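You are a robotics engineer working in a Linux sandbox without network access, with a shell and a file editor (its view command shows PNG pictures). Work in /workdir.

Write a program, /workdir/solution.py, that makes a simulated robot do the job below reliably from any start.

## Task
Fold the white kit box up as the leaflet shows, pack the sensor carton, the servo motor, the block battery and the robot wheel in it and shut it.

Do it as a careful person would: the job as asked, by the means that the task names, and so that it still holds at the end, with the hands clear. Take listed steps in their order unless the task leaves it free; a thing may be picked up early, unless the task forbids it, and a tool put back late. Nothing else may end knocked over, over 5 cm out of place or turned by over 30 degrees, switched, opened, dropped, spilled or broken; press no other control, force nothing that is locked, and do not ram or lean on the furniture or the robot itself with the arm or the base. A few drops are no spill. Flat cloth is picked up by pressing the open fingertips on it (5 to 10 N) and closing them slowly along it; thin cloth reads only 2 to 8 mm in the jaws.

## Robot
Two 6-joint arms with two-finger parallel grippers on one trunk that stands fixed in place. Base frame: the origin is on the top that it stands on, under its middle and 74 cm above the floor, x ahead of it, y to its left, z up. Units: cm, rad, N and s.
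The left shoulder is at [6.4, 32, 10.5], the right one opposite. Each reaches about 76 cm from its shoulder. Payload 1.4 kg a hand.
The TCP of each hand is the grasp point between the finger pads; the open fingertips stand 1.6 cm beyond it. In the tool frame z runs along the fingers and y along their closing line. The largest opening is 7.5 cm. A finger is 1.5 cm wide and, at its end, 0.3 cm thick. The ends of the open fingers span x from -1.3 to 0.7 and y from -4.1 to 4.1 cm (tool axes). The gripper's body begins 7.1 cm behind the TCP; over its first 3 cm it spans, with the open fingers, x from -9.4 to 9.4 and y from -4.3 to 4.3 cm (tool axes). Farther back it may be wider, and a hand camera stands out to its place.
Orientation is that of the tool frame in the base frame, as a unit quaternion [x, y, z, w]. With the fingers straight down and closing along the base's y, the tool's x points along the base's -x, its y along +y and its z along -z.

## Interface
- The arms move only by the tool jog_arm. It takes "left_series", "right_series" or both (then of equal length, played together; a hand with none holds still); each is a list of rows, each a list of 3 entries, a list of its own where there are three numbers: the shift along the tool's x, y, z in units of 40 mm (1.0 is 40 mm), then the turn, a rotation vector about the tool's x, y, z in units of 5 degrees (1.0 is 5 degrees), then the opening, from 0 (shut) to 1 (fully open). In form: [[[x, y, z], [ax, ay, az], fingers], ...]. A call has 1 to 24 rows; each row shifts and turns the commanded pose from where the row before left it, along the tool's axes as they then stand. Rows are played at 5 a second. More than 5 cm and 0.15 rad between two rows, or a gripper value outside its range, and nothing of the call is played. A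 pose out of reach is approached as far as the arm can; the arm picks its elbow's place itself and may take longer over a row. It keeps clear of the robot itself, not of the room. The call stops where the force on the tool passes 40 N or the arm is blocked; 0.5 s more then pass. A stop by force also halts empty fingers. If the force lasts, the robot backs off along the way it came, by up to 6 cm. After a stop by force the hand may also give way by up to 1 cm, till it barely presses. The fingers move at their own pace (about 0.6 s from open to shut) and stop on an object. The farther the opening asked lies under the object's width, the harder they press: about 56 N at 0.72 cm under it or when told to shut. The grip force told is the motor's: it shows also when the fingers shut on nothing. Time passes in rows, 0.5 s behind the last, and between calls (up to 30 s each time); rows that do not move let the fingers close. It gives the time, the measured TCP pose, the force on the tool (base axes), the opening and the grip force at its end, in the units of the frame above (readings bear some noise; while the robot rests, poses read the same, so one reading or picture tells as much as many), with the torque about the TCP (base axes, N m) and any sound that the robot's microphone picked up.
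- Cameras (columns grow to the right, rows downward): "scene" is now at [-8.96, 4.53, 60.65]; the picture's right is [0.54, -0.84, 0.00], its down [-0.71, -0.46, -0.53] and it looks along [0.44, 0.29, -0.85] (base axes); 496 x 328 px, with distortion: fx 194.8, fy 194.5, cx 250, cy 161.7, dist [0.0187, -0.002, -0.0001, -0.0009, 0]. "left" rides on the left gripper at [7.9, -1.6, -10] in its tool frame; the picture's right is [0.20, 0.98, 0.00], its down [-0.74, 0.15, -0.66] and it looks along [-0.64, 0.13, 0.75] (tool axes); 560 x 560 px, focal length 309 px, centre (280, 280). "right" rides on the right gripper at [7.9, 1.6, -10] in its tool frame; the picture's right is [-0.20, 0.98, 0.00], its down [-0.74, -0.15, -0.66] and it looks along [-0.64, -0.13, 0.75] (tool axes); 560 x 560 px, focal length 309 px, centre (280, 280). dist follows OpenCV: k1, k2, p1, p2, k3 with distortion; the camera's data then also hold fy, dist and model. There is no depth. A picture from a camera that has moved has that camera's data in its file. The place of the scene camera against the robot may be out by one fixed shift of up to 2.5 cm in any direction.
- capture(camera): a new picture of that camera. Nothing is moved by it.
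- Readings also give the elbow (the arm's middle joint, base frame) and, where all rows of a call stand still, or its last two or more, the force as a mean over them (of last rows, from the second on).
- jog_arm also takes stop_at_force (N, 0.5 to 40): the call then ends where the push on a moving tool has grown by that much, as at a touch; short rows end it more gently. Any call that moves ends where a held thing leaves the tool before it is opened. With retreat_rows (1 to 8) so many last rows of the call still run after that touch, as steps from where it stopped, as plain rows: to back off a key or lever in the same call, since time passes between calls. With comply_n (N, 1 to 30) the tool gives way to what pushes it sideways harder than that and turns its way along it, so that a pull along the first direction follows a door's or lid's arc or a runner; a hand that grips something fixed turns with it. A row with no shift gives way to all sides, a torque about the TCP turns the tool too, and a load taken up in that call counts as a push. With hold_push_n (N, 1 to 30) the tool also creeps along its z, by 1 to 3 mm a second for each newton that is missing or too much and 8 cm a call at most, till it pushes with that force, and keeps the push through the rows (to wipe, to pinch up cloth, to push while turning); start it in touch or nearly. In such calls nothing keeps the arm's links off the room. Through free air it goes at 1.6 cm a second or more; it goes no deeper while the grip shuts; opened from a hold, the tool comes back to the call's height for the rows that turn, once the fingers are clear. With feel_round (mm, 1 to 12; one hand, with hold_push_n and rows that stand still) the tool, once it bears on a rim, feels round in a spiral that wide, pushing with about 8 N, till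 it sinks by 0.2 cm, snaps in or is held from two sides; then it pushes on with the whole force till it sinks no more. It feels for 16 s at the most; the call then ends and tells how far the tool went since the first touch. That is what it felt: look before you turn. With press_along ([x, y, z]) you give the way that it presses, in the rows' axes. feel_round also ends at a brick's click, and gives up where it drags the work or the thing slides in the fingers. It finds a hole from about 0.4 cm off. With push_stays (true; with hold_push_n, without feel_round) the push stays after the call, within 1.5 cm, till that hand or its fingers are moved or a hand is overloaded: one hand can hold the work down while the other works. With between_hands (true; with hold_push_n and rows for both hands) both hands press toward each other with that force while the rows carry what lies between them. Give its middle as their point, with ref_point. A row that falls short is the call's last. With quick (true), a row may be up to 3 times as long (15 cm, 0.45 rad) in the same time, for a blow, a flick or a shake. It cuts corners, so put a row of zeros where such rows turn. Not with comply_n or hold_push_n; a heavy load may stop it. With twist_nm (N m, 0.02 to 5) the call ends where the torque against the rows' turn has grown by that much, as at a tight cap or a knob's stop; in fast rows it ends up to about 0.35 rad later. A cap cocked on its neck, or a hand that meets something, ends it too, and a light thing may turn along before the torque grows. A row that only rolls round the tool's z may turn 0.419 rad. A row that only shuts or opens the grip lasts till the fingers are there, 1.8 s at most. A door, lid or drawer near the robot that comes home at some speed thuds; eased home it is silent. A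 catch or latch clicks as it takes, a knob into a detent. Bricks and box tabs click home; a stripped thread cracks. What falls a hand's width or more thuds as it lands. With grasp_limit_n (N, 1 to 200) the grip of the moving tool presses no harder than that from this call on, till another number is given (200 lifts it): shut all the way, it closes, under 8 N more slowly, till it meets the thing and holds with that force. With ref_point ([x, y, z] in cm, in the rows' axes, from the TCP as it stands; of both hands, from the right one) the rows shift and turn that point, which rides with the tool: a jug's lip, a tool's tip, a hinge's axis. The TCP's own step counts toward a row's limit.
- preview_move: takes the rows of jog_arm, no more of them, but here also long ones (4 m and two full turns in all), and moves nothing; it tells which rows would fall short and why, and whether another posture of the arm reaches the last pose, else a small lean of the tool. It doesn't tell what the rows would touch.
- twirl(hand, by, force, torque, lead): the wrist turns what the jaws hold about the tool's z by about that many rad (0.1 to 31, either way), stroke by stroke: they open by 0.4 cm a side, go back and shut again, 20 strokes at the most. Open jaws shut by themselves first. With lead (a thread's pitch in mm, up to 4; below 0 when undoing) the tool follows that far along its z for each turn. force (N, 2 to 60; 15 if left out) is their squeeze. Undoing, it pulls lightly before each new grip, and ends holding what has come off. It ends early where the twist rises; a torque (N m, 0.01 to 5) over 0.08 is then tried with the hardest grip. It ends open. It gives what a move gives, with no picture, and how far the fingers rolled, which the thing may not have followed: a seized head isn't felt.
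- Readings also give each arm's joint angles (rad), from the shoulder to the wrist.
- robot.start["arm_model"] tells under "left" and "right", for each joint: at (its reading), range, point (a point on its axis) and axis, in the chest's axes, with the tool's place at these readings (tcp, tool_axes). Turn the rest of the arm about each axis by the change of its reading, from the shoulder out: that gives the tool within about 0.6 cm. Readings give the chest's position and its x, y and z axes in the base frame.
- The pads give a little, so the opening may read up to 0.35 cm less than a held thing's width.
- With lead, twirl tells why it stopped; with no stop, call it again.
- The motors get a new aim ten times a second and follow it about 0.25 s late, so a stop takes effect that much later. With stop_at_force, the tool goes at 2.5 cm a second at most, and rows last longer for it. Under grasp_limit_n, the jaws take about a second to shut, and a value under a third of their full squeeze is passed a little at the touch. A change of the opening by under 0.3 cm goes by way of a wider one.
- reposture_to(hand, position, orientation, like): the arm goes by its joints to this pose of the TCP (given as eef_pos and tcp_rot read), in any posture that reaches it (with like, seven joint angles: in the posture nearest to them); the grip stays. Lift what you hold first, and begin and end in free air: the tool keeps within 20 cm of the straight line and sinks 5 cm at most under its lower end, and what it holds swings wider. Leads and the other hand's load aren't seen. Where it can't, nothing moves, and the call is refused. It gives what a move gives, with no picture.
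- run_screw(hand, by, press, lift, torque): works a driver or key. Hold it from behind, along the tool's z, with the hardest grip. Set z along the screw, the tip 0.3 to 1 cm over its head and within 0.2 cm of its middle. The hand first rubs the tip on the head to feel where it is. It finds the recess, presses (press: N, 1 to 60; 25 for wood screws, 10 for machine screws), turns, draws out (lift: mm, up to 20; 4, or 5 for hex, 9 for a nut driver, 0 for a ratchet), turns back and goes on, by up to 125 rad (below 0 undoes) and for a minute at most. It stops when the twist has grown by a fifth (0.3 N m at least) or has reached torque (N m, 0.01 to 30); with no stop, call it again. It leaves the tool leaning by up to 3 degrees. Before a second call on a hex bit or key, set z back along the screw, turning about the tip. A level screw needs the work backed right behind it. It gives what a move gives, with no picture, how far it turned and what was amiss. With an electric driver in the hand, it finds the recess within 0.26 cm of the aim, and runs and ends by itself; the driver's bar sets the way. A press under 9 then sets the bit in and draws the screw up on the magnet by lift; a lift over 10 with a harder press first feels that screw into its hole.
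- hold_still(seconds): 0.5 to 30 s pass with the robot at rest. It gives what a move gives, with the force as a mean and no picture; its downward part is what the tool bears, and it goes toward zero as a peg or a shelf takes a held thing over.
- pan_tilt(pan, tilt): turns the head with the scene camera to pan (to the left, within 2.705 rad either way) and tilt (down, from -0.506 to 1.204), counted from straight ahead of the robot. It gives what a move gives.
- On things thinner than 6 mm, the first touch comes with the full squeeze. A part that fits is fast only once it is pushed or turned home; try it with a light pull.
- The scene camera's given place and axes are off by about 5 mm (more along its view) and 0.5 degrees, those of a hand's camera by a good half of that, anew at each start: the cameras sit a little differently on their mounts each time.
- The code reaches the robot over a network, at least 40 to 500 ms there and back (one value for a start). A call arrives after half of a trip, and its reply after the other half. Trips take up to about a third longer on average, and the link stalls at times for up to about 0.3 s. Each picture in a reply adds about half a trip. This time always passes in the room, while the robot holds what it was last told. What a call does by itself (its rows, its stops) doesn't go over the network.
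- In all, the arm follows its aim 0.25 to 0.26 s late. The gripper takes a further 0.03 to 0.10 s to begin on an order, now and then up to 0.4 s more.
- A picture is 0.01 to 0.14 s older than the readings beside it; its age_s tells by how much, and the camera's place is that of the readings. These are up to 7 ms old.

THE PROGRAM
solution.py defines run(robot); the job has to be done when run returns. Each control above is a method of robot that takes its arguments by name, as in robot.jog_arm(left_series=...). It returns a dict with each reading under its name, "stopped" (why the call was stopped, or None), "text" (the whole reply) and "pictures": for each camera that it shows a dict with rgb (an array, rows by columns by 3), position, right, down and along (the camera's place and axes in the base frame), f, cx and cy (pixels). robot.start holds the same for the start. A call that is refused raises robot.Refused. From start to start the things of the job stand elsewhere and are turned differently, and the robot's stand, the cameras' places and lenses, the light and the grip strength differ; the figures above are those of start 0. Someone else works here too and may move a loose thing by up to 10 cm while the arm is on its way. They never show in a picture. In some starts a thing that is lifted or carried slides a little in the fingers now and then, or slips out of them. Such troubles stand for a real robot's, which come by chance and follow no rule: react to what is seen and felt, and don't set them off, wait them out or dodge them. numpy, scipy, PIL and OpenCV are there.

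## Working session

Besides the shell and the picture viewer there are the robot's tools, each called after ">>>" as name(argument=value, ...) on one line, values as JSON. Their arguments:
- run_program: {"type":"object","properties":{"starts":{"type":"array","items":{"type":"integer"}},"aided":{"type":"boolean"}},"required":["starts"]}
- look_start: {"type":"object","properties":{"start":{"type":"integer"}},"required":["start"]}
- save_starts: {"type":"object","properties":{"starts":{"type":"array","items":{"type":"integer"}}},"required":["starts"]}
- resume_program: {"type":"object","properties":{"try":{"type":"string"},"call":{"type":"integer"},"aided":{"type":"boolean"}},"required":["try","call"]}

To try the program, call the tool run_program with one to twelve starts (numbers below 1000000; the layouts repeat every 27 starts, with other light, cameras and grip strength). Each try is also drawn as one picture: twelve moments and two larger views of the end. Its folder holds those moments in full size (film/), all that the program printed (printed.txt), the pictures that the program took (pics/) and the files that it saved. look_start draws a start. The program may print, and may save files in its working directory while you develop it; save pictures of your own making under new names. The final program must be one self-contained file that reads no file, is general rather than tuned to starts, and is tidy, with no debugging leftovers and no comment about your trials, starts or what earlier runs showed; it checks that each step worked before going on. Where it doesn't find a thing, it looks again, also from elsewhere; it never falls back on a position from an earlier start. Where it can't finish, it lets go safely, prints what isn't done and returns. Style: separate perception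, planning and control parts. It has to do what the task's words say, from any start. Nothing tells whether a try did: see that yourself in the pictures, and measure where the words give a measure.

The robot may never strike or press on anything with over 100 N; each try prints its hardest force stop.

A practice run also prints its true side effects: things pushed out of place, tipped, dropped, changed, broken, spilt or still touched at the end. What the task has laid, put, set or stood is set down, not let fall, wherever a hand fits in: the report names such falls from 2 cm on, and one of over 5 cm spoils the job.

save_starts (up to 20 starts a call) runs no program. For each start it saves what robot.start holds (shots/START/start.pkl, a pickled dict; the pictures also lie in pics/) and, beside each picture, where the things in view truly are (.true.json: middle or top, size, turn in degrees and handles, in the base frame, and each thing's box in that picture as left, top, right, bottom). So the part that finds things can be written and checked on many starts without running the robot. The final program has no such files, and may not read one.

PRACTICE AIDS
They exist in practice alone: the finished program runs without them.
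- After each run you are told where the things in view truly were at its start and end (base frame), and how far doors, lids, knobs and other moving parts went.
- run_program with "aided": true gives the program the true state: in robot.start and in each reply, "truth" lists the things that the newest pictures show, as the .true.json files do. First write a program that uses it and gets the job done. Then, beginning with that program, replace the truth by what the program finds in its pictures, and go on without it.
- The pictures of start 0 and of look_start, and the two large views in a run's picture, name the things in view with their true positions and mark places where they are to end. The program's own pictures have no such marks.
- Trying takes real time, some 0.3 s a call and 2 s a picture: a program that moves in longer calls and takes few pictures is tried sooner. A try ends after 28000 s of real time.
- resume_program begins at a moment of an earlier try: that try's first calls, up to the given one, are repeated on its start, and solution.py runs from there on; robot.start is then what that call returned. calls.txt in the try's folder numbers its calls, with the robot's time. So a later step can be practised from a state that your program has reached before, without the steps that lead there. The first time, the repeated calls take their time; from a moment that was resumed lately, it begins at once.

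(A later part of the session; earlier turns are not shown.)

View /tmp/v2.png

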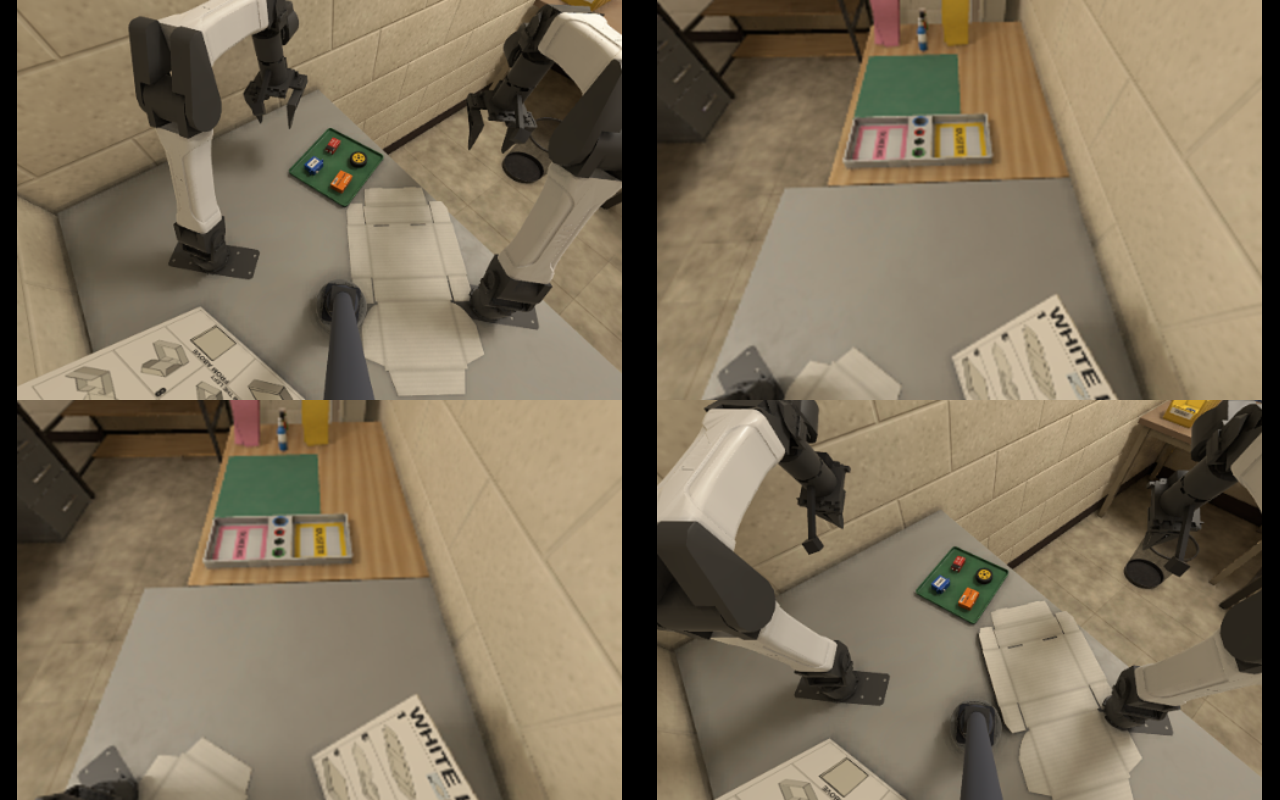

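```bash
cd /workdir; cat > /tmp/p4.py <<'E'
import sys; sys.path.insert(0,'tools')
from dry import *
d=Dry(9,1); d.scan_room(); d.estimate.angles['side',1]=83
m=Moves(d.estimate,d.room)
print(m.free.sum(), m.now*[1,1,57.3])
t=EdgeLift(d.angles,('side',-1)); t2=Overbend(t.after,('side',-1)); sl=Slide(d.angles,np.zeros((1,3)))
why(d,t,3)
order=[i for i in np.argsort(m.cost) if m.free[i]][:260:2]
def w(task,pose):
    d.estimate.x[36:]=pose; x,c=d.planner.choose(task); return '%5.1f%s'%(x,c[0][0] if c else ' ')
for i in order:
    p=m.poses[i]; a=w(t,p)
    print((p*[1,1,57.3]).round(),'%.0f'%m.cost[i],w(sl,p),a,w(t2,p) if 'inf' not in a else '',end=' | ' if order.index(i)%3<2 else '\n')
E
time python3 /tmp/p4.py
```

```text
211 [ 14.47 -12.95  10.87]
-0.0 right (-1, -10, 3.5) [(1.3, 18), (2.9, 16), (-0.0, 3), (3.0, 0)] 19 [0.74 0.14 2.02 1.38 1.87 0.57]
-1.1 right (-1, -5, 3.5) [(1.6, 18), (3.7, 16), (-1.1, 3), (3.0, 0)] 19 [0.77 0.07 2.07 1.34 1.9  0.62]
-2.0 right (-1, -10, 0) [(1.2, 18), (2.9, 16), (-2.0, 3), (3.0, 0)] 19 [0.82 0.04 2.13 1.39 1.84 0.65]
[ 14. -14.   0.] 62   1.2l  -inf   | [ 16. -14.   0.] 74   1.5l  -inf   | [ 12. -16.   0.] 85   1.5l  -inf  
[ 16. -16. 350.] 87   1.5r  -inf   | [ 14. -16. 340.] 94   1.5r  -inf   | [ 16. -10. 340.] 94   1.4l  -inf  
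[ 16. -16. 340.] 97   1.5r  -inf   | [ 12. -16. 350.] 97   1.2l  -inf   | [ 14. -12. 340.] 98   1.5r  -inf  
[ 14. -10. 340.] 98   1.5r  -inf   | [ 14. -10. 330.] 99   1.5l  -inf   | [ 18. -10. 330.] 100   0.4r  -inf  
[ 14.  -8. 330.] 100   1.5l  -inf   | [ 14. -10. 320.] 101   1.5l  -inf   | [ 18. -10. 320.] 102   0.9r  -inf  
[ 20. -12. 340.] 102   1.4l   0.9r  -inf  | [ 14.  -8. 320.] 102   0.8r  -inf   | [ 16. -10. 310.] 104   1.5r  -inf  
[ 16.  -8. 320.] 104  -inf   -inf   | [ 12. -10. 320.] 105   1.5l  -inf   | [ 16. -12. 310.] 105   1.5r  -inf  
[ 12.  -8. 330.] 105   1.5r  -inf   | [ 18. -10. 340.] 106   0.5l   0.7r  -inf  | [ 14. -12. 310.] 106   1.5r  -inf  
[ 16. -16. 330.] 106   1.5r  -inf   | [ 12. -12. 330.] 107   1.5r  -inf   | [ 14. -14. 330.] 107   1.5r  -inf  
[ 20. -10. 330.] 107  -inf    0.3r  -inf  | [ 18. -12. 310.] 108   1.5r  -inf   | [ 12. -10. 310.] 108   1.5l  -inf  
[ 12.  -6. 330.] 109   1.5l  -inf   | [ 20. -14. 330.] 109   1.5r  -inf   | [ 16. -14. 310.] 110   1.5r  -inf  
[ 18. -14. 320.] 110   1.5r  -inf   | [ 14. -14. 310.] 111   1.5r  -inf   | [ 12. -16. 330.] 111   1.5r  -inf  
[ 14.  -6. 310.] 111  -inf   -inf   | [ 12. -12. 310.] 111   1.5r  -inf   | [ 22. -12. 330.] 112   0.5r   0.7r  -inf 
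[ 12.  -6. 310.] 113   1.3l  -inf   | [ 12.  -8. 340.] 113   1.1r  -inf   | [ 12. -20. 350.] 113   1.5r  -inf  
[ 14. -16. 320.] 115   1.5r  -inf   | [ 12. -10. 300.] 116   1.5r  -inf   | [ 12. -14. 310.] 116   1.5r  -inf  
[ 16. -14. 300.] 117   1.5r  -inf   | [ 14. -14. 300.] 117   1.5r  -inf   | [ 20. -16. 320.] 118   1.5r  -inf  
[ 12. -12. 300.] 118   1.5r  -inf   | [ 18. -16. 310.] 119   1.5r  -inf   | [ 16. -18. 320.] 120   1.5r  -inf  
[ 16. -16. 300.] 121   1.5r  -inf   | [ 14. -12. 290.] 123   1.5r  -inf   | [ 20. -14. 310.] 126   1.5r  -inf  
[ 12. -10. 290.] 126   1.5r  -inf   | [ 18. -14. 300.] 127   1.5r  -inf   | [ 14. -10. 290.] 128   1.5r  -inf  
[ 18. -18. 310.] 129   1.5r  -inf   | [ 16. -18. 310.] 129   1.5r  -inf   | [ 16. -18. 300.] 131   1.5r  -inf  
[ 14.  -6. 290.] 133   1.5r  -inf   | [ 14. -18.  50.] 138   1.1r  -inf   | [ 14. -20.  50.] 143   1.1r  -inf  
[ 14. -16.  50.] 145   1.1r  -inf   | [ 12.  -8. 280.] 146   1.5r  -inf   | [ 12.  -6. 280.] 147   1.5l  -inf  
[ 12. -18.  60.] 154  -inf   -inf   | [ 12. -16.  60.] 155   0.1r   0.1r   0.9r | [ 12. -20.  60.] 158   0.1r  -inf  
[ 12. -16.  70.] 165  -inf    0.5r   1.3r | [ 12. -22. 300.] 167   1.5r  -inf   | [ 14.  12. 250.] 345   0.5l  -inf  
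[ 16.  16. 250.] 385   0.5l  -inf   | [ 16.  18. 240.] 393   1.3l  -inf   | [ 12.  18. 270.] 401   1.5l  -inf  
[ 12.  20. 270.] 411   1.5l  -inf   | [ 14.  22. 240.] 418   1.5l  -inf   | [ 18.  20. 250.] 420   0.4l  -inf  
[ 12.  22. 270.] 425   1.5l  -inf   | [ 14.  24. 240.] 431   1.5l  -inf   | [ 16.  24. 260.] 437   1.5l  -inf  
[ 12.  24. 260.] 438   1.4l  -inf   | [ 12.  24. 280.] 446   1.1l  -inf   | [ 14.  24. 210.] 454   1.5l  -inf  
[ 16.  26. 270.] 464   1.5l  -inf   | [ 12.  28. 260.] 469   0.5l  -inf   | [ 12.  28. 290.] 478   0.4l  -inf  
[ 12.  30. 280.] 488   0.1l  -inf   | [ 12.  28. 300.] 490   0.3l  -inf   | [ 12.  30. 300.] 497   0.2l  -inf  
[ 12.  32. 280.] 503   0.7l  -inf   | [ 14.  30. 310.] 515   1.1l  -inf   | [ 14.  32. 320.] 535   1.2l  -inf  
[ 16.  34. 300.] 543   1.5l  -inf   | [ 16. -16. 130.] 563  -inf   -0.4l   0.8l | [ 18. -16. 140.] 568  -inf   -0.6r   1.0l
[ 18. -16. 150.] 571  -inf    0.4r   0.7l | [ 14. -14. 130.] 573  -inf    0.7r   0.7l | [ 18. -14. 150.] 575  -inf   -0.6r  -inf 
[ 16. -16. 160.] 575  -inf    0.6r   1.3l | [ 14. -14. 160.] 580  -inf   -0.4r  -0.4l | [ 14. -12. 130.] 580  -inf    0.3r  -inf 
[ 12. -14. 150.] 583  -inf   -inf   | [ 12. -12. 150.] 586  -inf   -inf   | [ 14. -16. 160.] 587  -inf    0.5r   1.1l
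[ 12. -10. 140.] 598  -inf   -inf   | 
real	0m7.009s
user	0m6.677s
sys	0m0.240s
```

```bash
cd /workdir; cat > /tmp/e2.py <<'E'
exec(open('tools/ed.py').read())
P='src/c_zplanner.py'
sub(P,"""            planner.forgive()
        for task in tasks:
""","""            planner.forgive()
        if pose is not None and planner.choose(Slide(estimate.angles, np.zeros((1, 3))))[1] is None:
            return -np.inf
        for task in tasks:
""")
E
python3 /tmp/e2.py; (python3 tools/dry.py 1 1 9;  python3 tools/dry.py 1 3 9) > /tmp/a.txt 2>&1 & (python3 tools/dry.py 1 2 9; python3 tools/dry.py 1 4 9) > /tmp/b.txt 2>&1; wait; cat /tmp/a.txt /tmp/b.txt | cut -c1-220
```

```text
L9/1 cpu 181 moves 27: move:si1 
   >None 0.6 EdgeL:si1[-0.6] Overb:si1[1.8] move:si-1 
   >None 0.7 move:si-1 
   >None 1.4 move:si-1 
   >None 2.1 move:si-1 
   >None 2.8 EdgeL:si-1[-1.0] move:si-1 
   >[ 14 -16 60.] 0.0[0.2] Overb:si-1[1.8] move:inwa 
   >None 0.7 move:inwa 
   >None 1.4 move:inwa 
   >None 2.1 move:inwa 
   >[ 14 -8 330.02] 2.1[0.3] EdgeL:inwa[0.2] move:frea1 
   >[ 20 -16 310.02] 0.0[1.5] EarFo:frea1[1.7] move:frea-1 
   >[ 22 -14 320.02] 0.0[1.5] EarFo:frea-1[1.8] move:baea1 
   >[ 22 -12 150.01] 0.0[0.3] EarFo:baea1[2.3] move:baea-1 
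   >[ 12 -12 90.01] 0.4[0.5] EarFo:baea-1[0.8] move:frwa 
   >[ 16 -14 0.] 1.4[1.1][1.1] Front:frwa[-0.1] move:wi1 
   >[ 18 -14 300.02] 0.0[1.5] EdgeL:wi1[0.8] Overb:wi1[1.8] move:wi-1 
   >None 0.7 move:wi-1 
   >None 1.4 move:wi-1 
   >None 2.1 move:wi-1 
   >None 2.8 move:wi-1 
   >None 3.5 move:wi-1 
   >[24 28 50.] 3.5[0.2][0.5] EdgeL:wi-1[-0.4] EdgeL:fl[1.0] move:wi-1 
   >[ 18 -18 320.02] 0.0[0.4][1.1] Overb:wi-1[1.4] move:fl 
   >[ 16 -8 150.01] 0.0[-0.2][1.1][0.5] Overb:fl[2.2] LidLi:bawa[1.3] move:bawa 
   >[24 32 70.01] 0.0[0.9][0.5][-1.3][-0.4][-0.1][-0.1] move:bawa 
   >[ 18 -12 10.] 0.7[-0.2][-0.2][1.1] LidSw:bawa[0.7] pack:seca[0.8] pack:semo[-0.7] pack:blba[1.1] pack:rowh[1.2] pack:blba[1.5] move:li 
   >[ 14 -12 270.02] 0.7[-0.3] LidSh:li[1.3]
Not done: shut the lid (the lid is out of reach).
L9/3 cpu 191 moves 28: EdgeL:si1[0.9] Overb:si1[1.8] move:si-1 
   >[ 12 -4 320.02] 0.3[1.4] EdgeL:si-1[-0.1] move:si-1 
   >[ 14 -16 60.] 0.0[1.0] Overb:si-1[1.9] move:inwa 
   >[ 14 -8 330.02] 0.0[0.9] EdgeL:inwa[0.3] EarFo:frea1[0.9] move:frea-1 
   >[ 22 -12 330.02] 0.0[1.0] EarFo:frea-1[2.0] move:baea1 
   >None 0.7 move:baea1 
   >None 1.4 move:baea1 
   >None 2.1 move:baea1 
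   >[ 16 16 240.02] 2.1[0.2] EarFo:baea1[0.7] move:baea-1 
   >[ 12 -12 90.01] 0.0 
   !!the hands do not reach it move:baea-1 
   >None 1.0 move:baea-1 
   >None 1.7 move:baea-1 
   >None 2.4 move:baea-1 
   >None 3.1 move:baea-1 
   >[ 12 -10 350.03] 3.1[-0.2] EarFo:baea-1[0.3] move:frwa 
   >[ 18 -10 340.03] 0.4[0.4] Front:frwa[0.9] move:wi1 
   >[ 18 -14 300.02] 0.0[0.5] EdgeL:wi1[1.2] Overb:wi1[1.8] move:wi-1 
   >[ 14 8 330.02] 0.6[1.1] EdgeL:wi-1[-0.4] move:wi-1 
   >[ 18 -18 320.02] 0.0[1.1] Overb:wi-1[1.4] move:fl 
   >[22 26 60.] 0.0[1.5][0.7] EdgeL:fl[0.3] move:fl 
   >[ 16 -8 150.01] 0.0[0.3][-0.2][-0.2][-0.4][-1.2] Overb:fl[2.5] LidLi:bawa[1.8] move:bawa 
   >[22 26 60.] 0.0[-1.2][-0.4][-0.1][-0.1][1.0] LidSw:bawa[1.0] pack:seca[1.1] pack:semo[1.0] pack:blba 
   >[ 26 30 110.01] 0.7[1.5] pack:blba[1.3] pack:rowh[0.9] pack:blba[1.5] move:li 
   >[ 20 -12 240.02] 0.7[1.5][1.5][1.5][1.5] 
   !!the hands do not reach it move:li 
   >[ 18 -14 260.02] 1.0 
   !!the hands do not reach it move:li 
   >[ 14 -8 230.02] 1.4[1.5][1.5] 
   !!the hands do not reach it move:li 
   >[ 20 -10 150.01] 1.8 
   !!the hands do not reach it move:li 
   >[ 18 -12 100.01] 2.1[1.5][0.7][-0.2] 
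   !!the hands do not reach it move:li 
   >[ 16 -10 130.01] 2.5[-0.2][0.6][0.4] 
   !!the hands do not reach it
Not done: fold the box up, pack the parts, shut the lid (the wing is out of reach).
L9/2 cpu 76 moves 14: EdgeL:si1[0.4] Overb:si1[1.4] move:si-1 
   >None 0.6 EdgeL:si-1[-0.5] move:si-1 
   >[ 14 -16 60.] 0.0[0.4] Overb:si-1[1.9] move:inwa 
   >[ 22 -12 150.01] 0.0[0.3] move:inwa 
   >None 0.2 EdgeL:inwa[-0.1] EarFo:baea1[1.9] move:frea1 
   >[ 18 -10 320.02] 0.0[0.1] EarFo:frea1[1.2] EarFo:frea-1[1.3] move:baea-1 
   >[ 12 -12 90.01] 0.0[0.6] EarFo:baea-1[1.0] move:frwa 
   >[ 18 -12 340.03] 0.3[1.1][1.5] Front:frwa[0.9] move:wi1 
   >[ 18 -14 300.02] 0.0[1.5] EdgeL:wi1[0.9] Overb:wi1[1.8] move:wi-1 
   >None 0.7 move:wi-1 
   >None 1.4 move:wi-1 
   >None 2.1 move:wi-1 
   >None 2.8 move:wi-1 
   >None 3.5 move:wi-1 
   >None 4.2
Not done: shut the lid (the lid is out of reach).
L9/4 cpu 188 moves 24: EdgeL:si1[0.9] Overb:si1[1.8] move:si-1 
   >None 0.6 EdgeL:si-1[-0.5] move:si-1 
   >[ 14 -20 50.] 0.0[0.8] Overb:si-1[1.9] move:inwa 
   >[ 20 -16 130.01] 0.0[-0.1] move:inwa 
   >[ 18 -16 120.01] 0.3[1.5] EdgeL:inwa[-0.0] EarFo:baea-1[1.4] move:frea1 
   >[ 18 -10 320.02] 0.0[-0.0] EarFo:frea1[1.0] EarFo:frea-1[1.7] move:baea1 
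   >None 0.7 move:baea1 
   >None 1.4 move:baea1 
   >None 2.1 move:baea1 
   >[ 16 16 240.02] 2.1[0.2] EarFo:baea1[0.3] move:frwa 
   >[ 18 -10 340.03] 0.7 
   !!the hands do not reach it move:frwa 
   >[ 12 -12 0.] 1.5 
   !!the hands do not reach it move:frwa 
   >[ 16 -8 320.02] 1.9[-0.2] Front:frwa[-0.7] move:wi1 
   >[ 16 16 240.02] 0.0[-0.0][0.1] EdgeL:wi1[1.4] move:wi1 
   >[ 22 -14 320.02] 0.0[0.1][0.7][1.5] Overb:wi1[2.0] move:wi-1 
   >[24 28 50.] 0.0[0.4][0.5] EdgeL:wi-1[0.6] EdgeL:fl[1.3] move:wi-1 
   >[20 22 50.] 0.0[-0.1] Overb:wi-1[1.0] move:fl 
   >[ 16 -8 150.01] 0.0[-1.3][-1.3][-1.3][0.3][-0.3][-0.1] Overb:fl[2.5] LidLi:bawa[1.2] move:bawa 
   >[22 26 60.] 0.0[-0.1][-0.3][1.0] LidSw:bawa[1.0] pack:seca[1.1] pack:semo[1.0] pack:blba[0.5] pack:rowh[-0.0] pack:blba[1.5] move:li 
   >[ 20 -12 240.02] 0.0[1.1][1.5] 
   !!the hands do not reach it move:li 
   >[ 18 -14 260.02] 0.3 
   !!the hands do not reach it move:li 
   >[ 14 -6 130.01] 0.7[1.5][1.2] 
   !!the hands do not reach it move:li 
   >None 1.7 move:li 
   >None 2.4 move:li 
   >[ 20 -10 150.01] 2.4 
   !!the hands do not reach it
```

```bash
cd /workdir; cat > exp/all2.py <<'E'

def main(d):
    import sys, traceback; sys.stdout=open('out.txt','w',1); n=[0]
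    def shut_lid(task):
        n[0]+=1; print('CALL', len(d.robot.log)-1); d.mark('shut%d' % n[0])
        if n[0]>3: raise Failed('enough')
        Job.shut_lid(d, task)
    d.shut_lid=shut_lid
    pick=int(abs(d.robot.start['left_eef_pos'][0])*100+.5)%4
    def set_down(hand, task, option):
        if task.name==('block battery','sensor carton',0,0)[pick]:
            print('AMISS', task.name); task.part.slot=task.part.slot+[1.9 if pick==0 else 1.6,0]
        Job.set_down(d, hand, task, option)
    d.set_down=set_down
    try: d.carry_out()
    except Exception as e: print('STOP',repr(e)[:150],[(f.name,f.lineno) for f in traceback.extract_tb(e.__traceback__)][-5:])
    d.note('end'); d.robot.states['room']=(d.room.table_edges,d.room.walls,{k:v.faces for k,v in d.room.solids.items()},d.tray)
E
./mk.sh exp/all2.py; cp -r src old/src_056; (nohup nice python3 tools/dry.py 1 5 0 1 2 4 5 6 7 8 10 11 12 13 15 19 20 21 22 23 25 3 > /tmp/dry5.txt 2>&1 &); df -h /workdir | tail -1
```

```text
/dev/vda        252G  4.6G   77G   6% /
```

>>> run_program(starts=[211,192,214,193,194,195,196,199,200,205,210,207], aided=true)

```text
start 211: the program ran to its end; ended at 1299 s after 704 calls; force stops 0; side effects: none; picture: runs/056_start211/film.png
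truly, at the start (base frame, cm): white kit box middle [23.5, -18.4, 0.2], turned 90.0 degrees; sensor carton middle [18.6, 12.7, 1.3], turned 94.0 degrees; white kit box inside top [23.3, -18.4, 0.3], turned 90.0 degrees; servo motor middle [27.4, 12.8, 1.4], turned 85.0 degrees; block battery middle [27.4, 4.0, 1.3], turned 96.0 degrees; robot wheel middle [18.8, 3.9, 1.3], turned 90.0 degrees; white kit box left front ear middle [32.7, -28.9, 0.2], turned to -0.0 degrees (shut 90.0, open 0.0); white kit box inner wall middle [37.8, -18.4, 0.2], turned to 0.0 degrees (shut 90.0, open 0.0); white kit box wall top middle [35.2, -18.4, 0.2], turned to -0.0 degrees (shut 90.0, open 0.0); white kit box front wall middle [32.5, -18.4, 0.2], turned to -0.0 degrees (shut 90.0, open 0.0); white kit box left side middle [23.5, -28.9, 0.2], turned to -0.0 degrees (shut 90.0, open 0.0); white kit box right front ear middle [32.7, -7.9, 0.2], turned to -0.0 degrees (shut 90.0, open 0.0); white kit box left back ear middle [14.5, -28.9, 0.2], turned to 0.0 degrees (shut 90.0, open 0.0); kit tray middle [23.0, 8.4, 0.6], turned 90.0 degrees; white kit box right side middle [23.5, -7.9, 0.2], turned to -0.0 degrees (shut 90.0, open 0.0); white kit box back wall middle [14.4, -18.4, 0.2], turned to -0.0 degrees (shut 90.0, open 0.0)
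truly, at the end (base frame, cm): white kit box middle [30.8, -13.4, 0.2], turned 161.0 degrees; sensor carton middle [34.4, -12.6, 1.2], turned 161.0 degrees; white kit box inside top [30.7, -13.6, 0.3], turned 161.0 degrees; servo motor middle [33.0, -17.1, 1.3], turned -16.0 degrees; block battery middle [28.4, -9.5, 1.2], turned -26.0 degrees; robot wheel middle [27.1, -14.5, 1.2], turned -10.0 degrees; white kit box left back ear middle [33.9, -21.2, 2.5], turned to 89.4 degrees (shut 90.0, open 0.0); white kit box back wall middle [28.6, -19.8, 2.5], turned to 87.5 degrees (shut 90.0, open 0.0); white kit box left lid wing middle [37.5, -16.2, 2.9], turned to 102.2 degrees (shut 90.0, open 0.0); white kit box left side middle [38.5, -16.0, 2.5], turned to 90.0 degrees (shut 90.0, open 0.0); white kit box lid middle [30.5, -14.1, 4.6], turned to 95.0 degrees (shut 90.0, open 0.0); white kit box wall top middle [32.8, -7.4, 4.9], turned to 78.1 degrees (shut 90.0, open 0.0); white kit box inner wall middle [32.7, -7.7, 2.7], turned to 100.9 degrees (shut 90.0, open 0.0); white kit box right side middle [23.0, -10.7, 2.5], turned to 89.7 degrees (shut 90.0, open 0.0); white kit box front wall middle [32.9, -7.1, 2.5], turned to 89.5 degrees (shut 90.0, open 0.0); kit tray middle [23.1, 8.1, 0.6], turned 91.0 degrees
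truly, parts that move: white kit box left front ear turns from 90 (shut) to 0 (open) degrees: -0 at the start, -2.3 to 172 on the way, 89.6 at the end; white kit box inner wall turns from 90 (shut) to 0 (open) degrees: 0 at the start, 0 to 125.3 on the way, 100.9 at the end; white kit box wall top turns from 90 (shut) to 0 (open) degrees: -0 at the start, -0 to 80.6 on the way, 78.1 at the end; white kit box front wall turns from 90 (shut) to 0 (open) degrees: -0 at the start, -0.1 to 92.5 on the way, 89.5 at the end; white kit box left side turns from 90 (shut) to 0 (open) degrees: -0 at the start, -0 to 135.5 on the way, 90 at the end; white kit box right front ear turns from 90 (shut) to 0 (open) degrees: -0 at the start, -2.2 to 172 on the way, 89.6 at the end; white kit box left back ear turns from 90 (shut) to 0 (open) degrees: 0 at the start, -3.6 to 172 on the way, 89.4 at the end; white kit box right side turns from 90 (shut) to 0 (open) degrees: -0 at the start, -0 to 135.4 on the way, 89.7 at the end

start 192: the program ran to its end; ended at 1529 s after 811 calls; force stops 0; side effects: none; picture: runs/056_start192/film.png
truly, at the start (base frame, cm): white kit box middle [20.3, -14.5, 0.2], turned 73.0 degrees; sensor carton middle [25.5, 5.9, 1.3], turned -153.0 degrees; white kit box inside top [20.2, -14.4, 0.3], turned 73.0 degrees; servo motor middle [22.0, 14.0, 1.4], turned -162.0 degrees; block battery middle [30.1, 17.5, 1.3], turned -151.0 degrees; robot wheel middle [33.5, 9.6, 1.3], turned -157.0 degrees; white kit box inner wall middle [34.0, -18.7, 0.2], turned to 0.0 degrees (shut 90.0, open 0.0); white kit box left front ear middle [26.0, -27.2, 0.2], turned to -0.0 degrees (shut 90.0, open 0.0); white kit box wall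 top middle [31.5, -17.9, 0.2], turned to -0.0 degrees (shut 90.0, open 0.0); white kit box front wall middle [29.0, -17.1, 0.2], turned to -0.0 degrees (shut 90.0, open 0.0); kit tray middle [27.8, 11.7, 0.6], turned -157.0 degrees; white kit box left side middle [17.2, -24.5, 0.2], turned to -0.0 degrees (shut 90.0, open 0.0); white kit box right front ear middle [32.3, -7.2, 0.2], turned to -0.0 degrees (shut 90.0, open 0.0); white kit box right side middle [23.5, -4.4, 0.2], turned to -0.0 degrees (shut 90.0, open 0.0); white kit box left back ear middle [8.7, -21.8, 0.2], turned to 0.0 degrees (shut 90.0, open 0.0); white kit box back wall middle [11.7, -11.8, 0.2], turned to -0.0 degrees (shut 90.0, open 0.0)
truly, at the end (base frame, cm): white kit box middle [27.0, -7.7, 0.2], turned -161.0 degrees; sensor carton middle [29.4, -4.8, 1.2], turned -160.0 degrees; white kit box inside top [27.0, -7.8, 0.3], turned -161.0 degrees; servo motor middle [31.3, -9.2, 1.3], turned 16.0 degrees; block battery middle [23.0, -6.3, 1.2], turned -161.0 degrees; robot wheel middle [24.9, -11.0, 1.2], turned -139.0 degrees; white kit box back wall middle [29.2, -14.1, 2.5], turned to 87.3 degrees (shut 90.0, open 0.0); white kit box right back ear middle [23.9, -15.5, 2.5], turned to 89.4 degrees (shut 90.0, open 0.0); white kit box left back ear middle [34.3, -11.9, 2.5], turned to 89.4 degrees (shut 90.0, open 0.0); kit tray middle [28.3, 12.9, 0.6], turned -156.0 degrees; white kit box lid middle [27.2, -8.4, 4.9], turned to 91.9 degrees (shut 90.0, open 0.0); white kit box right lid wing middle [20.2, -10.5, 3.2], turned to 102.7 degrees (shut 90.0, open 0.0); white kit box left lid wing middle [34.0, -5.7, 3.2], turned to 103.0 degrees (shut 90.0, open 0.0); white kit box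 right side middle [19.3, -10.4, 2.5], turned to 89.7 degrees (shut 90.0, open 0.0); white kit box left side middle [34.7, -5.0, 2.5], turned to 90.0 degrees (shut 90.0, open 0.0); white kit box wall top middle [24.9, -1.7, 4.9], turned to 82.2 degrees (shut 90.0, open 0.0)
truly, parts that move: white kit box inner wall turns from 90 (shut) to 0 (open) degrees: 0 at the start, -0.6 to 122.3 on the way, 96.8 at the end; white kit box left front ear turns from 90 (shut) to 0 (open) degrees: -0 at the start, -13.9 to 172 on the way, 89.6 at the end; white kit box wall top turns from 90 (shut) to 0 (open) degrees: -0 at the start, -0 to 83.2 on the way, 82.2 at the end; white kit box front wall turns from 90 (shut) to 0 (open) degrees: -0 at the start, -0.1 to 93 on the way, 89.4 at the end; white kit box left side turns from 90 (shut) to 0 (open) degrees: -0 at the start, -0 to 141.2 on the way, 90 at the end; white kit box right front ear turns from 90 (shut) to 0 (open) degrees: -0 at the start, -0.8 to 170.9 on the way, 89.6 at the end; white kit box right side turns from 90 (shut) to 0 (open) degrees: -0 at the start, -0 to 131.1 on the way, 89.7 at the end; white kit box left back ear turns from 90 (shut) to 0 (open) degrees: 0 at the start, -13.9 to 172 on the way, 89.4 at the end

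start 214: the program ran to its end; ended at 758 s after 409 calls; force stops 0; side effects: none; picture: runs/056_start214/film.png
truly, at the start (base frame, cm): white kit box middle [16.9, -19.2, 0.2], turned 44.0 degrees; sensor carton middle [44.7, 3.9, 1.3], turned -67.0 degrees; white kit box inside top [16.8, -19.1, 0.3], turned 44.0 degrees; servo motor middle [36.4, 1.1, 1.4], turned -76.0 degrees; block battery middle [33.5, 9.4, 1.3], turned -65.0 degrees; robot wheel middle [41.6, 12.2, 1.3], turned -71.0 degrees; white kit box inner wall middle [27.0, -29.5, 0.2], turned to -0.0 degrees (shut 90.0, open 0.0); white kit box right front ear middle [30.9, -18.4, 0.2], turned to -0.0 degrees (shut 90.0, open 0.0); white kit box wall top middle [25.1, -27.6, 0.2], turned to -0.0 degrees (shut 90.0, open 0.0); kit tray middle [39.1, 6.6, 0.6], turned -71.0 degrees; white kit box front wall middle [23.2, -25.6, 0.2], turned to -0.0 degrees (shut 90.0, open 0.0); white kit box right side middle [24.4, -11.8, 0.2], turned to -0.0 degrees (shut 90.0, open 0.0); white kit box left front ear middle [15.9, -33.1, 0.2], turned to -0.0 degrees (shut 90.0, open 0.0); white kit box left side middle [9.4, -26.6, 0.2], turned to -0.0 degrees (shut 90.0, open 0.0); white kit box right back ear middle [18.1, -5.4, 0.2], turned to 0.0 degrees (shut 90.0, open 0.0); white kit box back wall middle [10.6, -12.7, 0.2], turned to -0.0 degrees (shut 90.0, open 0.0)
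truly, at the end (base frame, cm): white kit box middle [19.3, -10.4, 0.2], turned -158.0 degrees; sensor carton middle [44.7, 3.9, 1.3], turned -67.0 degrees; white kit box inside top [19.3, -10.6, 0.3], turned -158.0 degrees; servo motor middle [36.4, 1.1, 1.4], turned -76.0 degrees; block battery middle [33.5, 9.4, 1.3], turned -65.0 degrees; robot wheel middle [41.6, 12.2, 1.3], turned -71.0 degrees; white kit box lid flap middle [28.9, -34.1, 0.2], turned to 0.0 degrees (shut 90.0, open 0.0); white kit box left lid wing middle [34.7, -23.3, 0.2], turned to 0.3 degrees (shut 90.0, open 0.0); white kit box lid middle [25.9, -26.6, 0.2], turned to -0.0 degrees (shut 90.0, open 0.0); white kit box left back ear middle [27.2, -14.2, 2.9], turned to 86.9 degrees (shut 90.0, open 0.0); white kit box right lid wing middle [17.2, -30.5, 0.2], turned to 0.5 degrees (shut 90.0, open 0.0); white kit box back wall middle [22.7, -18.8, 0.2], turned to -0.0 degrees (shut 90.0, open 0.0); white kit box right back ear middle [14.4, -19.3, 3.7], turned to 87.9 degrees (shut 90.0, open 0.0); white kit box left side middle [27.1, -7.2, 2.5], turned to 81.3 degrees (shut 90.0, open 0.0); kit tray middle [39.1, 6.6, 0.6], turned -71.0 degrees; white kit box right side middle [10.2, -14.1, 1.9], turned to 45.9 degrees (shut 90.0, open 0.0)
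truly, parts that move: white kit box inner wall turns from 90 (shut) to 0 (open) degrees: -0 at the start, -0.1 to 35.7 on the way, 13 at the end; white kit box right front ear turns from 90 (shut) to 0 (open) degrees: -0 at the start, -3.1 to 170.7 on the way, 79.2 at the end; white kit box wall top turns from 90 (shut) to 0 (open) degrees: -0 at the start, -0 to 13.8 on the way, 1.8 at the end; white kit box front wall turns from 90 (shut) to 0 (open) degrees: -0 at the start, -0.2 to 0.5 on the way, 0.2 at the end; white kit box right side turns from 90 (shut) to 0 (open) degrees: -0 at the start, -0 to 136 on the way, 45.9 at the end; white kit box left front ear turns from 90 (shut) to 0 (open) degrees: -0 at the start, -3.8 to 172 on the way, 87.7 at the end; white kit box left side turns from 90 (shut) to 0 (open) degrees: -0 at the start, -0 to 136.3 on the way, 81.3 at the end; white kit box right back ear turns from 90 (shut) to 0 (open) degrees: 0 at the start, -14.7 to 172 on the way, 87.9 at the end

start 193: the program ran to its end; ended at 1356 s after 733 calls; force stops 2, the hardest at 40 N; side effects: none; picture: runs/056_start193/film.png
truly, at the start (base frame, cm): white kit box middle [23.3, -20.7, 0.2], turned 105.0 degrees; sensor carton middle [29.5, 16.2, 1.3], turned 95.0 degrees; white kit box inside top [23.2, -20.8, 0.3], turned 105.0 degrees; servo motor middle [38.2, 16.4, 1.4], turned 86.0 degrees; block battery middle [38.4, 7.6, 1.3], turned 97.0 degrees; robot wheel middle [29.8, 7.5, 1.3], turned 91.0 degrees; white kit box left front ear middle [35.0, -28.4, 0.2], turned to -0.0 degrees (shut 90.0, open 0.0); white kit box inner wall middle [37.2, -16.9, 0.2], turned to 0.0 degrees (shut 90.0, open 0.0); white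 kit box wall top middle [34.6, -17.6, 0.2], turned to -0.0 degrees (shut 90.0, open 0.0); white kit box front wall middle [32.0, -18.3, 0.2], turned to -0.0 degrees (shut 90.0, open 0.0); white kit box left side middle [26.1, -30.9, 0.2], turned to -0.0 degrees (shut 90.0, open 0.0); kit tray middle [34.0, 11.9, 0.6], turned 91.0 degrees; white kit box left back ear middle [17.5, -33.2, 0.2], turned to 0.0 degrees (shut 90.0, open 0.0); white kit box right front ear middle [29.4, -8.2, 0.2], turned to -0.0 degrees (shut 90.0, open 0.0); white kit box back wall middle [14.6, -23.1, 0.2], turned to -0.0 degrees (shut 90.0, open 0.0); white kit box right side middle [20.5, -10.6, 0.2], turned to -0.0 degrees (shut 90.0, open 0.0)
truly, at the end (base frame, cm): white kit box inside top [33.0, -11.9, 0.3], turned 2.0 degrees; white kit box wall top middle [33.2, -18.4, 4.9], turned to 80.5 degrees (shut 90.0, open 0.0); white kit box front wall middle [33.2, -18.8, 2.5], turned to 89.5 degrees (shut 90.0, open 0.0); white kit box inner wall middle [33.2, -18.1, 2.6], turned to 98.5 degrees (shut 90.0, open 0.0); white kit box lid flap middle [33.2, -17.6, 2.3], turned to 84.2 degrees (shut 90.0, open 0.0); white kit box lid middle [33.0, -11.4, 4.5], turned to 95.4 degrees (shut 90.0, open 0.0); white kit box right side middle [41.2, -11.9, 2.5], turned to 89.7 degrees (shut 90.0, open 0.0); white kit box right lid wing middle [40.3, -11.4, 2.8], turned to 102.1 degrees (shut 90.0, open 0.0); white kit box left lid wing middle [25.7, -11.8, 2.8], turned to 102.7 degrees (shut 90.0, open 0.0); kit tray middle [33.9, 11.9, 0.6], turned 91.0 degrees; white kit box left side middle [24.9, -12.3, 2.5], turned to 89.8 degrees (shut 90.0, open 0.0); white kit box back wall middle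 [32.8, -5.3, 2.5], turned to 87.6 degrees (shut 90.0, open 0.0)
truly, parts that move: white kit box left front ear turns from 90 (shut) to 0 (open) degrees: -0 at the start, -0.5 to 172 on the way, 89.6 at the end; white kit box inner wall turns from 90 (shut) to 0 (open) degrees: 0 at the start, 0 to 124.2 on the way, 98.5 at the end; white kit box wall top turns from 90 (shut) to 0 (open) degrees: -0 at the start, -0 to 83.5 on the way, 80.5 at the end; white kit box front wall turns from 90 (shut) to 0 (open) degrees: -0 at the start, -0.2 to 92.9 on the way, 89.5 at the end; white kit box left side turns from 90 (shut) to 0 (open) degrees: -0 at the start, -0 to 134.4 on the way, 89.8 at the end; white kit box left back ear turns from 90 (shut) to 0 (open) degrees: 0 at the start, -0.5 to 172 on the way, 89.4 at the end; white kit box right front ear turns from 90 (shut) to 0 (open) degrees: -0 at the start, -2.4 to 172 on the way, 89.6 at the end; white kit box back wall turns from 90 (shut) to 0 (open) degrees: -0 at the start, -0.4 to 90.5 on the way, 87.6 at the end

start 194: the program ran to its end; ended at 1402 s after 746 calls; force stops 0; side effects: none; picture: runs/056_start194/film.png
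truly, at the start (base frame, cm): white kit box middle [24.1, -11.9, 0.2], turned 81.0 degrees; sensor carton middle [30.7, 17.1, 1.3], turned -19.0 degrees; white kit box inside top [23.9, -11.8, 0.3], turned 81.0 degrees; servo motor middle [27.2, 9.1, 1.4], turned -28.0 degrees; block battery middle [19.1, 12.5, 1.3], turned -17.0 degrees; robot wheel middle [22.5, 20.4, 1.3], turned -23.0 degrees; white kit box left front ear middle [31.6, -23.7, 0.2], turned to -0.0 degrees (shut 90.0, open 0.0); white kit box inner wall middle [38.3, -14.1, 0.2], turned to -0.0 degrees (shut 90.0, open 0.0); white kit box wall top middle [35.6, -13.7, 0.2], turned to -0.0 degrees (shut 90.0, open 0.0); white kit box front wall middle [33.0, -13.3, 0.2], turned to -0.0 degrees (shut 90.0, open 0.0); white kit box left side middle [22.4, -22.2, 0.2], turned to -0.0 degrees (shut 90.0, open 0.0); kit tray middle [24.9, 14.8, 0.6], turned -23.0 degrees; white kit box right front ear middle [34.8, -2.9, 0.2], turned to -0.0 degrees (shut 90.0, open 0.0); white kit box left back ear middle [13.6, -20.8, 0.2], turned to 0.0 degrees (shut 90.0, open 0.0); white kit box back wall middle [15.2, -10.5, 0.2], turned to -0.0 degrees (shut 90.0, open 0.0); white kit box right side middle [25.7, -1.5, 0.2], turned to -0.0 degrees (shut 90.0, open 0.0)
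truly, at the end (base frame, cm): white kit box middle [27.9, -14.8, 0.2], turned 27.0 degrees; white kit box inside top [27.8, -14.6, 0.3], turned 27.0 degrees; white kit box wall top middle [30.7, -20.4, 4.9], turned to 78.7 degrees (shut 90.0, open 0.0); white kit box front wall middle [30.9, -20.7, 2.5], turned to 89.5 degrees (shut 90.0, open 0.0); white kit box inner wall middle [30.5, -20.1, 2.7], turned to 100.3 degrees (shut 90.0, open 0.0); white kit box left front ear middle [26.0, -22.8, 2.5], turned to 89.6 degrees (shut 90.0, open 0.0); white kit box lid middle [27.5, -14.1, 4.5], turned to 95.4 degrees (shut 90.0, open 0.0); white kit box left lid wing middle [21.1, -17.6, 2.8], turned to 102.0 degrees (shut 90.0, open 0.0); white kit box left side middle [20.6, -18.4, 2.5], turned to 89.8 degrees (shut 90.0, open 0.0); kit tray middle [25.0, 14.8, 0.6], turned -23.0 degrees; white kit box right side middle [35.1, -11.1, 2.5], turned to 90.1 degrees (shut 90.0, open 0.0); white kit box left back ear middle [20.1, -11.6, 2.5], turned to 89.4 degrees (shut 90.0, open 0.0); white kit box back wall middle [24.8, -8.7, 2.5], turned to 87.6 degrees (shut 90.0, open 0.0)
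truly, parts that move: white kit box left front ear turns from 90 (shut) to 0 (open) degrees: -0 at the start, -3.6 to 172 on the way, 89.6 at the end; white kit box inner wall turns from 90 (shut) to 0 (open) degrees: -0 at the start, -0.1 to 127 on the way, 100.3 at the end; white kit box wall top turns from 90 (shut) to 0 (open) degrees: -0 at the start, -0 to 81.9 on the way, 78.7 at the end; white kit box front wall turns from 90 (shut) to 0 (open) degrees: -0 at the start, -0.1 to 91.3 on the way, 89.5 at the end; white kit box left side turns from 90 (shut) to 0 (open) degrees: -0 at the start, -0 to 136.2 on the way, 89.8 at the end; white kit box right front ear turns from 90 (shut) to 0 (open) degrees: -0 at the start, -2.2 to 172 on the way, 89.6 at the end; white kit box left back ear turns from 90 (shut) to 0 (open) degrees: 0 at the start, -3.6 to 172 on the way, 89.4 at the end; white kit box back wall turns from 90 (shut) to 0 (open) degrees: -0 at the start, -0.5 to 90.5 on the way, 87.6 at the end

start 195: the program ran to its end; ended at 1170 s after 674 calls; force stops 0; side effects: none; picture: runs/056_start195/film.png
truly, at the start (base frame, cm): white kit box middle [25.6, -11.7, 0.2], turned 101.0 degrees; sensor carton middle [29.9, 18.9, 1.3], turned -109.0 degrees; white kit box inside top [25.5, -11.7, 0.3], turned 101.0 degrees; servo motor middle [21.8, 22.3, 1.4], turned -118.0 degrees; block battery middle [25.2, 30.4, 1.3], turned -107.0 degrees; robot wheel middle [33.1, 27.1, 1.3], turned -113.0 degrees; white kit box left front ear middle [36.8, -20.2, 0.2], turned to -0.0 degrees (shut 90.0, open 0.0); kit tray middle [27.5, 24.6, 0.6], turned -113.0 degrees; white kit box left side middle [27.7, -22.0, 0.2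], turned to -0.0 degrees (shut 90.0, open 0.0); white kit box front wall middle [34.5, -9.9, 0.2], turned to -0.0 degrees (shut 90.0, open 0.0); white kit box wall top middle [37.1, -9.4, 0.2], turned to -0.0 degrees (shut 90.0, open 0.0); white kit box inner wall middle [39.7, -8.9, 0.2], turned to 0.0 degrees (shut 90.0, open 0.0); white kit box left back ear middle [18.9, -23.8, 0.2], turned to 0.0 degrees (shut 90.0, open 0.0); white kit box back wall middle [16.8, -13.5, 0.2], turned to -0.0 degrees (shut 90.0, open 0.0); white kit box right front ear middle [32.6, 0.4, 0.2], turned to -0.0 degrees (shut 90.0, open 0.0); white kit box left lid wing middle [10.1, -24.5, 0.2], turned to 0.0 degrees (shut 90.0, open 0.0)
truly, at the end (base frame, cm): white kit box middle [32.2, -3.3, 0.2], turned -51.0 degrees; white kit box inside top [32.4, -3.2, 0.3], turned -51.0 degrees; kit tray middle [27.5, 24.6, 0.6], turned -113.0 degrees; white kit box right side middle [37.4, -9.7, 2.5], turned to 89.7 degrees (shut 90.0, open 0.0); white kit box wall top middle [27.3, -7.3, 4.9], turned to 86.0 degrees (shut 90.0, open 0.0); white kit box front wall middle [27.1, -7.5, 2.5], turned to 89.4 degrees (shut 90.0, open 0.0); white kit box inner wall middle [27.6, -7.1, 2.6], turned to 93.1 degrees (shut 90.0, open 0.0); white kit box lid flap middle [28.0, -6.8, 2.7], turned to 86.0 degrees (shut 90.0, open 0.0); white kit box left back ear middle [33.7, 4.9, 2.5], turned to 89.4 degrees (shut 90.0, open 0.0); white kit box lid middle [32.8, -2.9, 4.7], turned to 93.6 degrees (shut 90.0, open 0.0); white kit box left lid wing middle [28.0, 2.7, 3.0], turned to 101.6 degrees (shut 90.0, open 0.0); white kit box left side middle [27.1, 3.0, 2.5], turned to 89.7 degrees (shut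 90.0, open 0.0); white kit box back wall middle [37.5, 0.9, 2.5], turned to 87.4 degrees (shut 90.0, open 0.0)
truly, parts that move: white kit box left front ear turns from 90 (shut) to 0 (open) degrees: -0 at the start, -0.5 to 172 on the way, 89.6 at the end; white kit box left side turns from 90 (shut) to 0 (open) degrees: -0 at the start, -0 to 134.4 on the way, 89.7 at the end; white kit box front wall turns from 90 (shut) to 0 (open) degrees: -0 at the start, -0.2 to 93.1 on the way, 89.4 at the end; white kit box wall top turns from 90 (shut) to 0 (open) degrees: -0 at the start, -0 to 88.9 on the way, 86 at the end; white kit box inner wall turns from 90 (shut) to 0 (open) degrees: 0 at the start, 0 to 123.7 on the way, 93.1 at the end; white kit box left back ear turns from 90 (shut) to 0 (open) degrees: 0 at the start, -0.5 to 172 on the way, 89.4 at the end; white kit box back wall turns from 90 (shut) to 0 (open) degrees: -0 at the start, -0.8 to 90.6 on the way, 87.4 at the end; white kit box right front ear turns from 90 (shut) to 0 (open) degrees: -0 at the start, -0.1 to 172 on the way, 89.6 at the end

start 196: the program ran to its end; ended at 1382 s after 786 calls; force stops 0; side effects: none; picture: runs/056_start196/film.png
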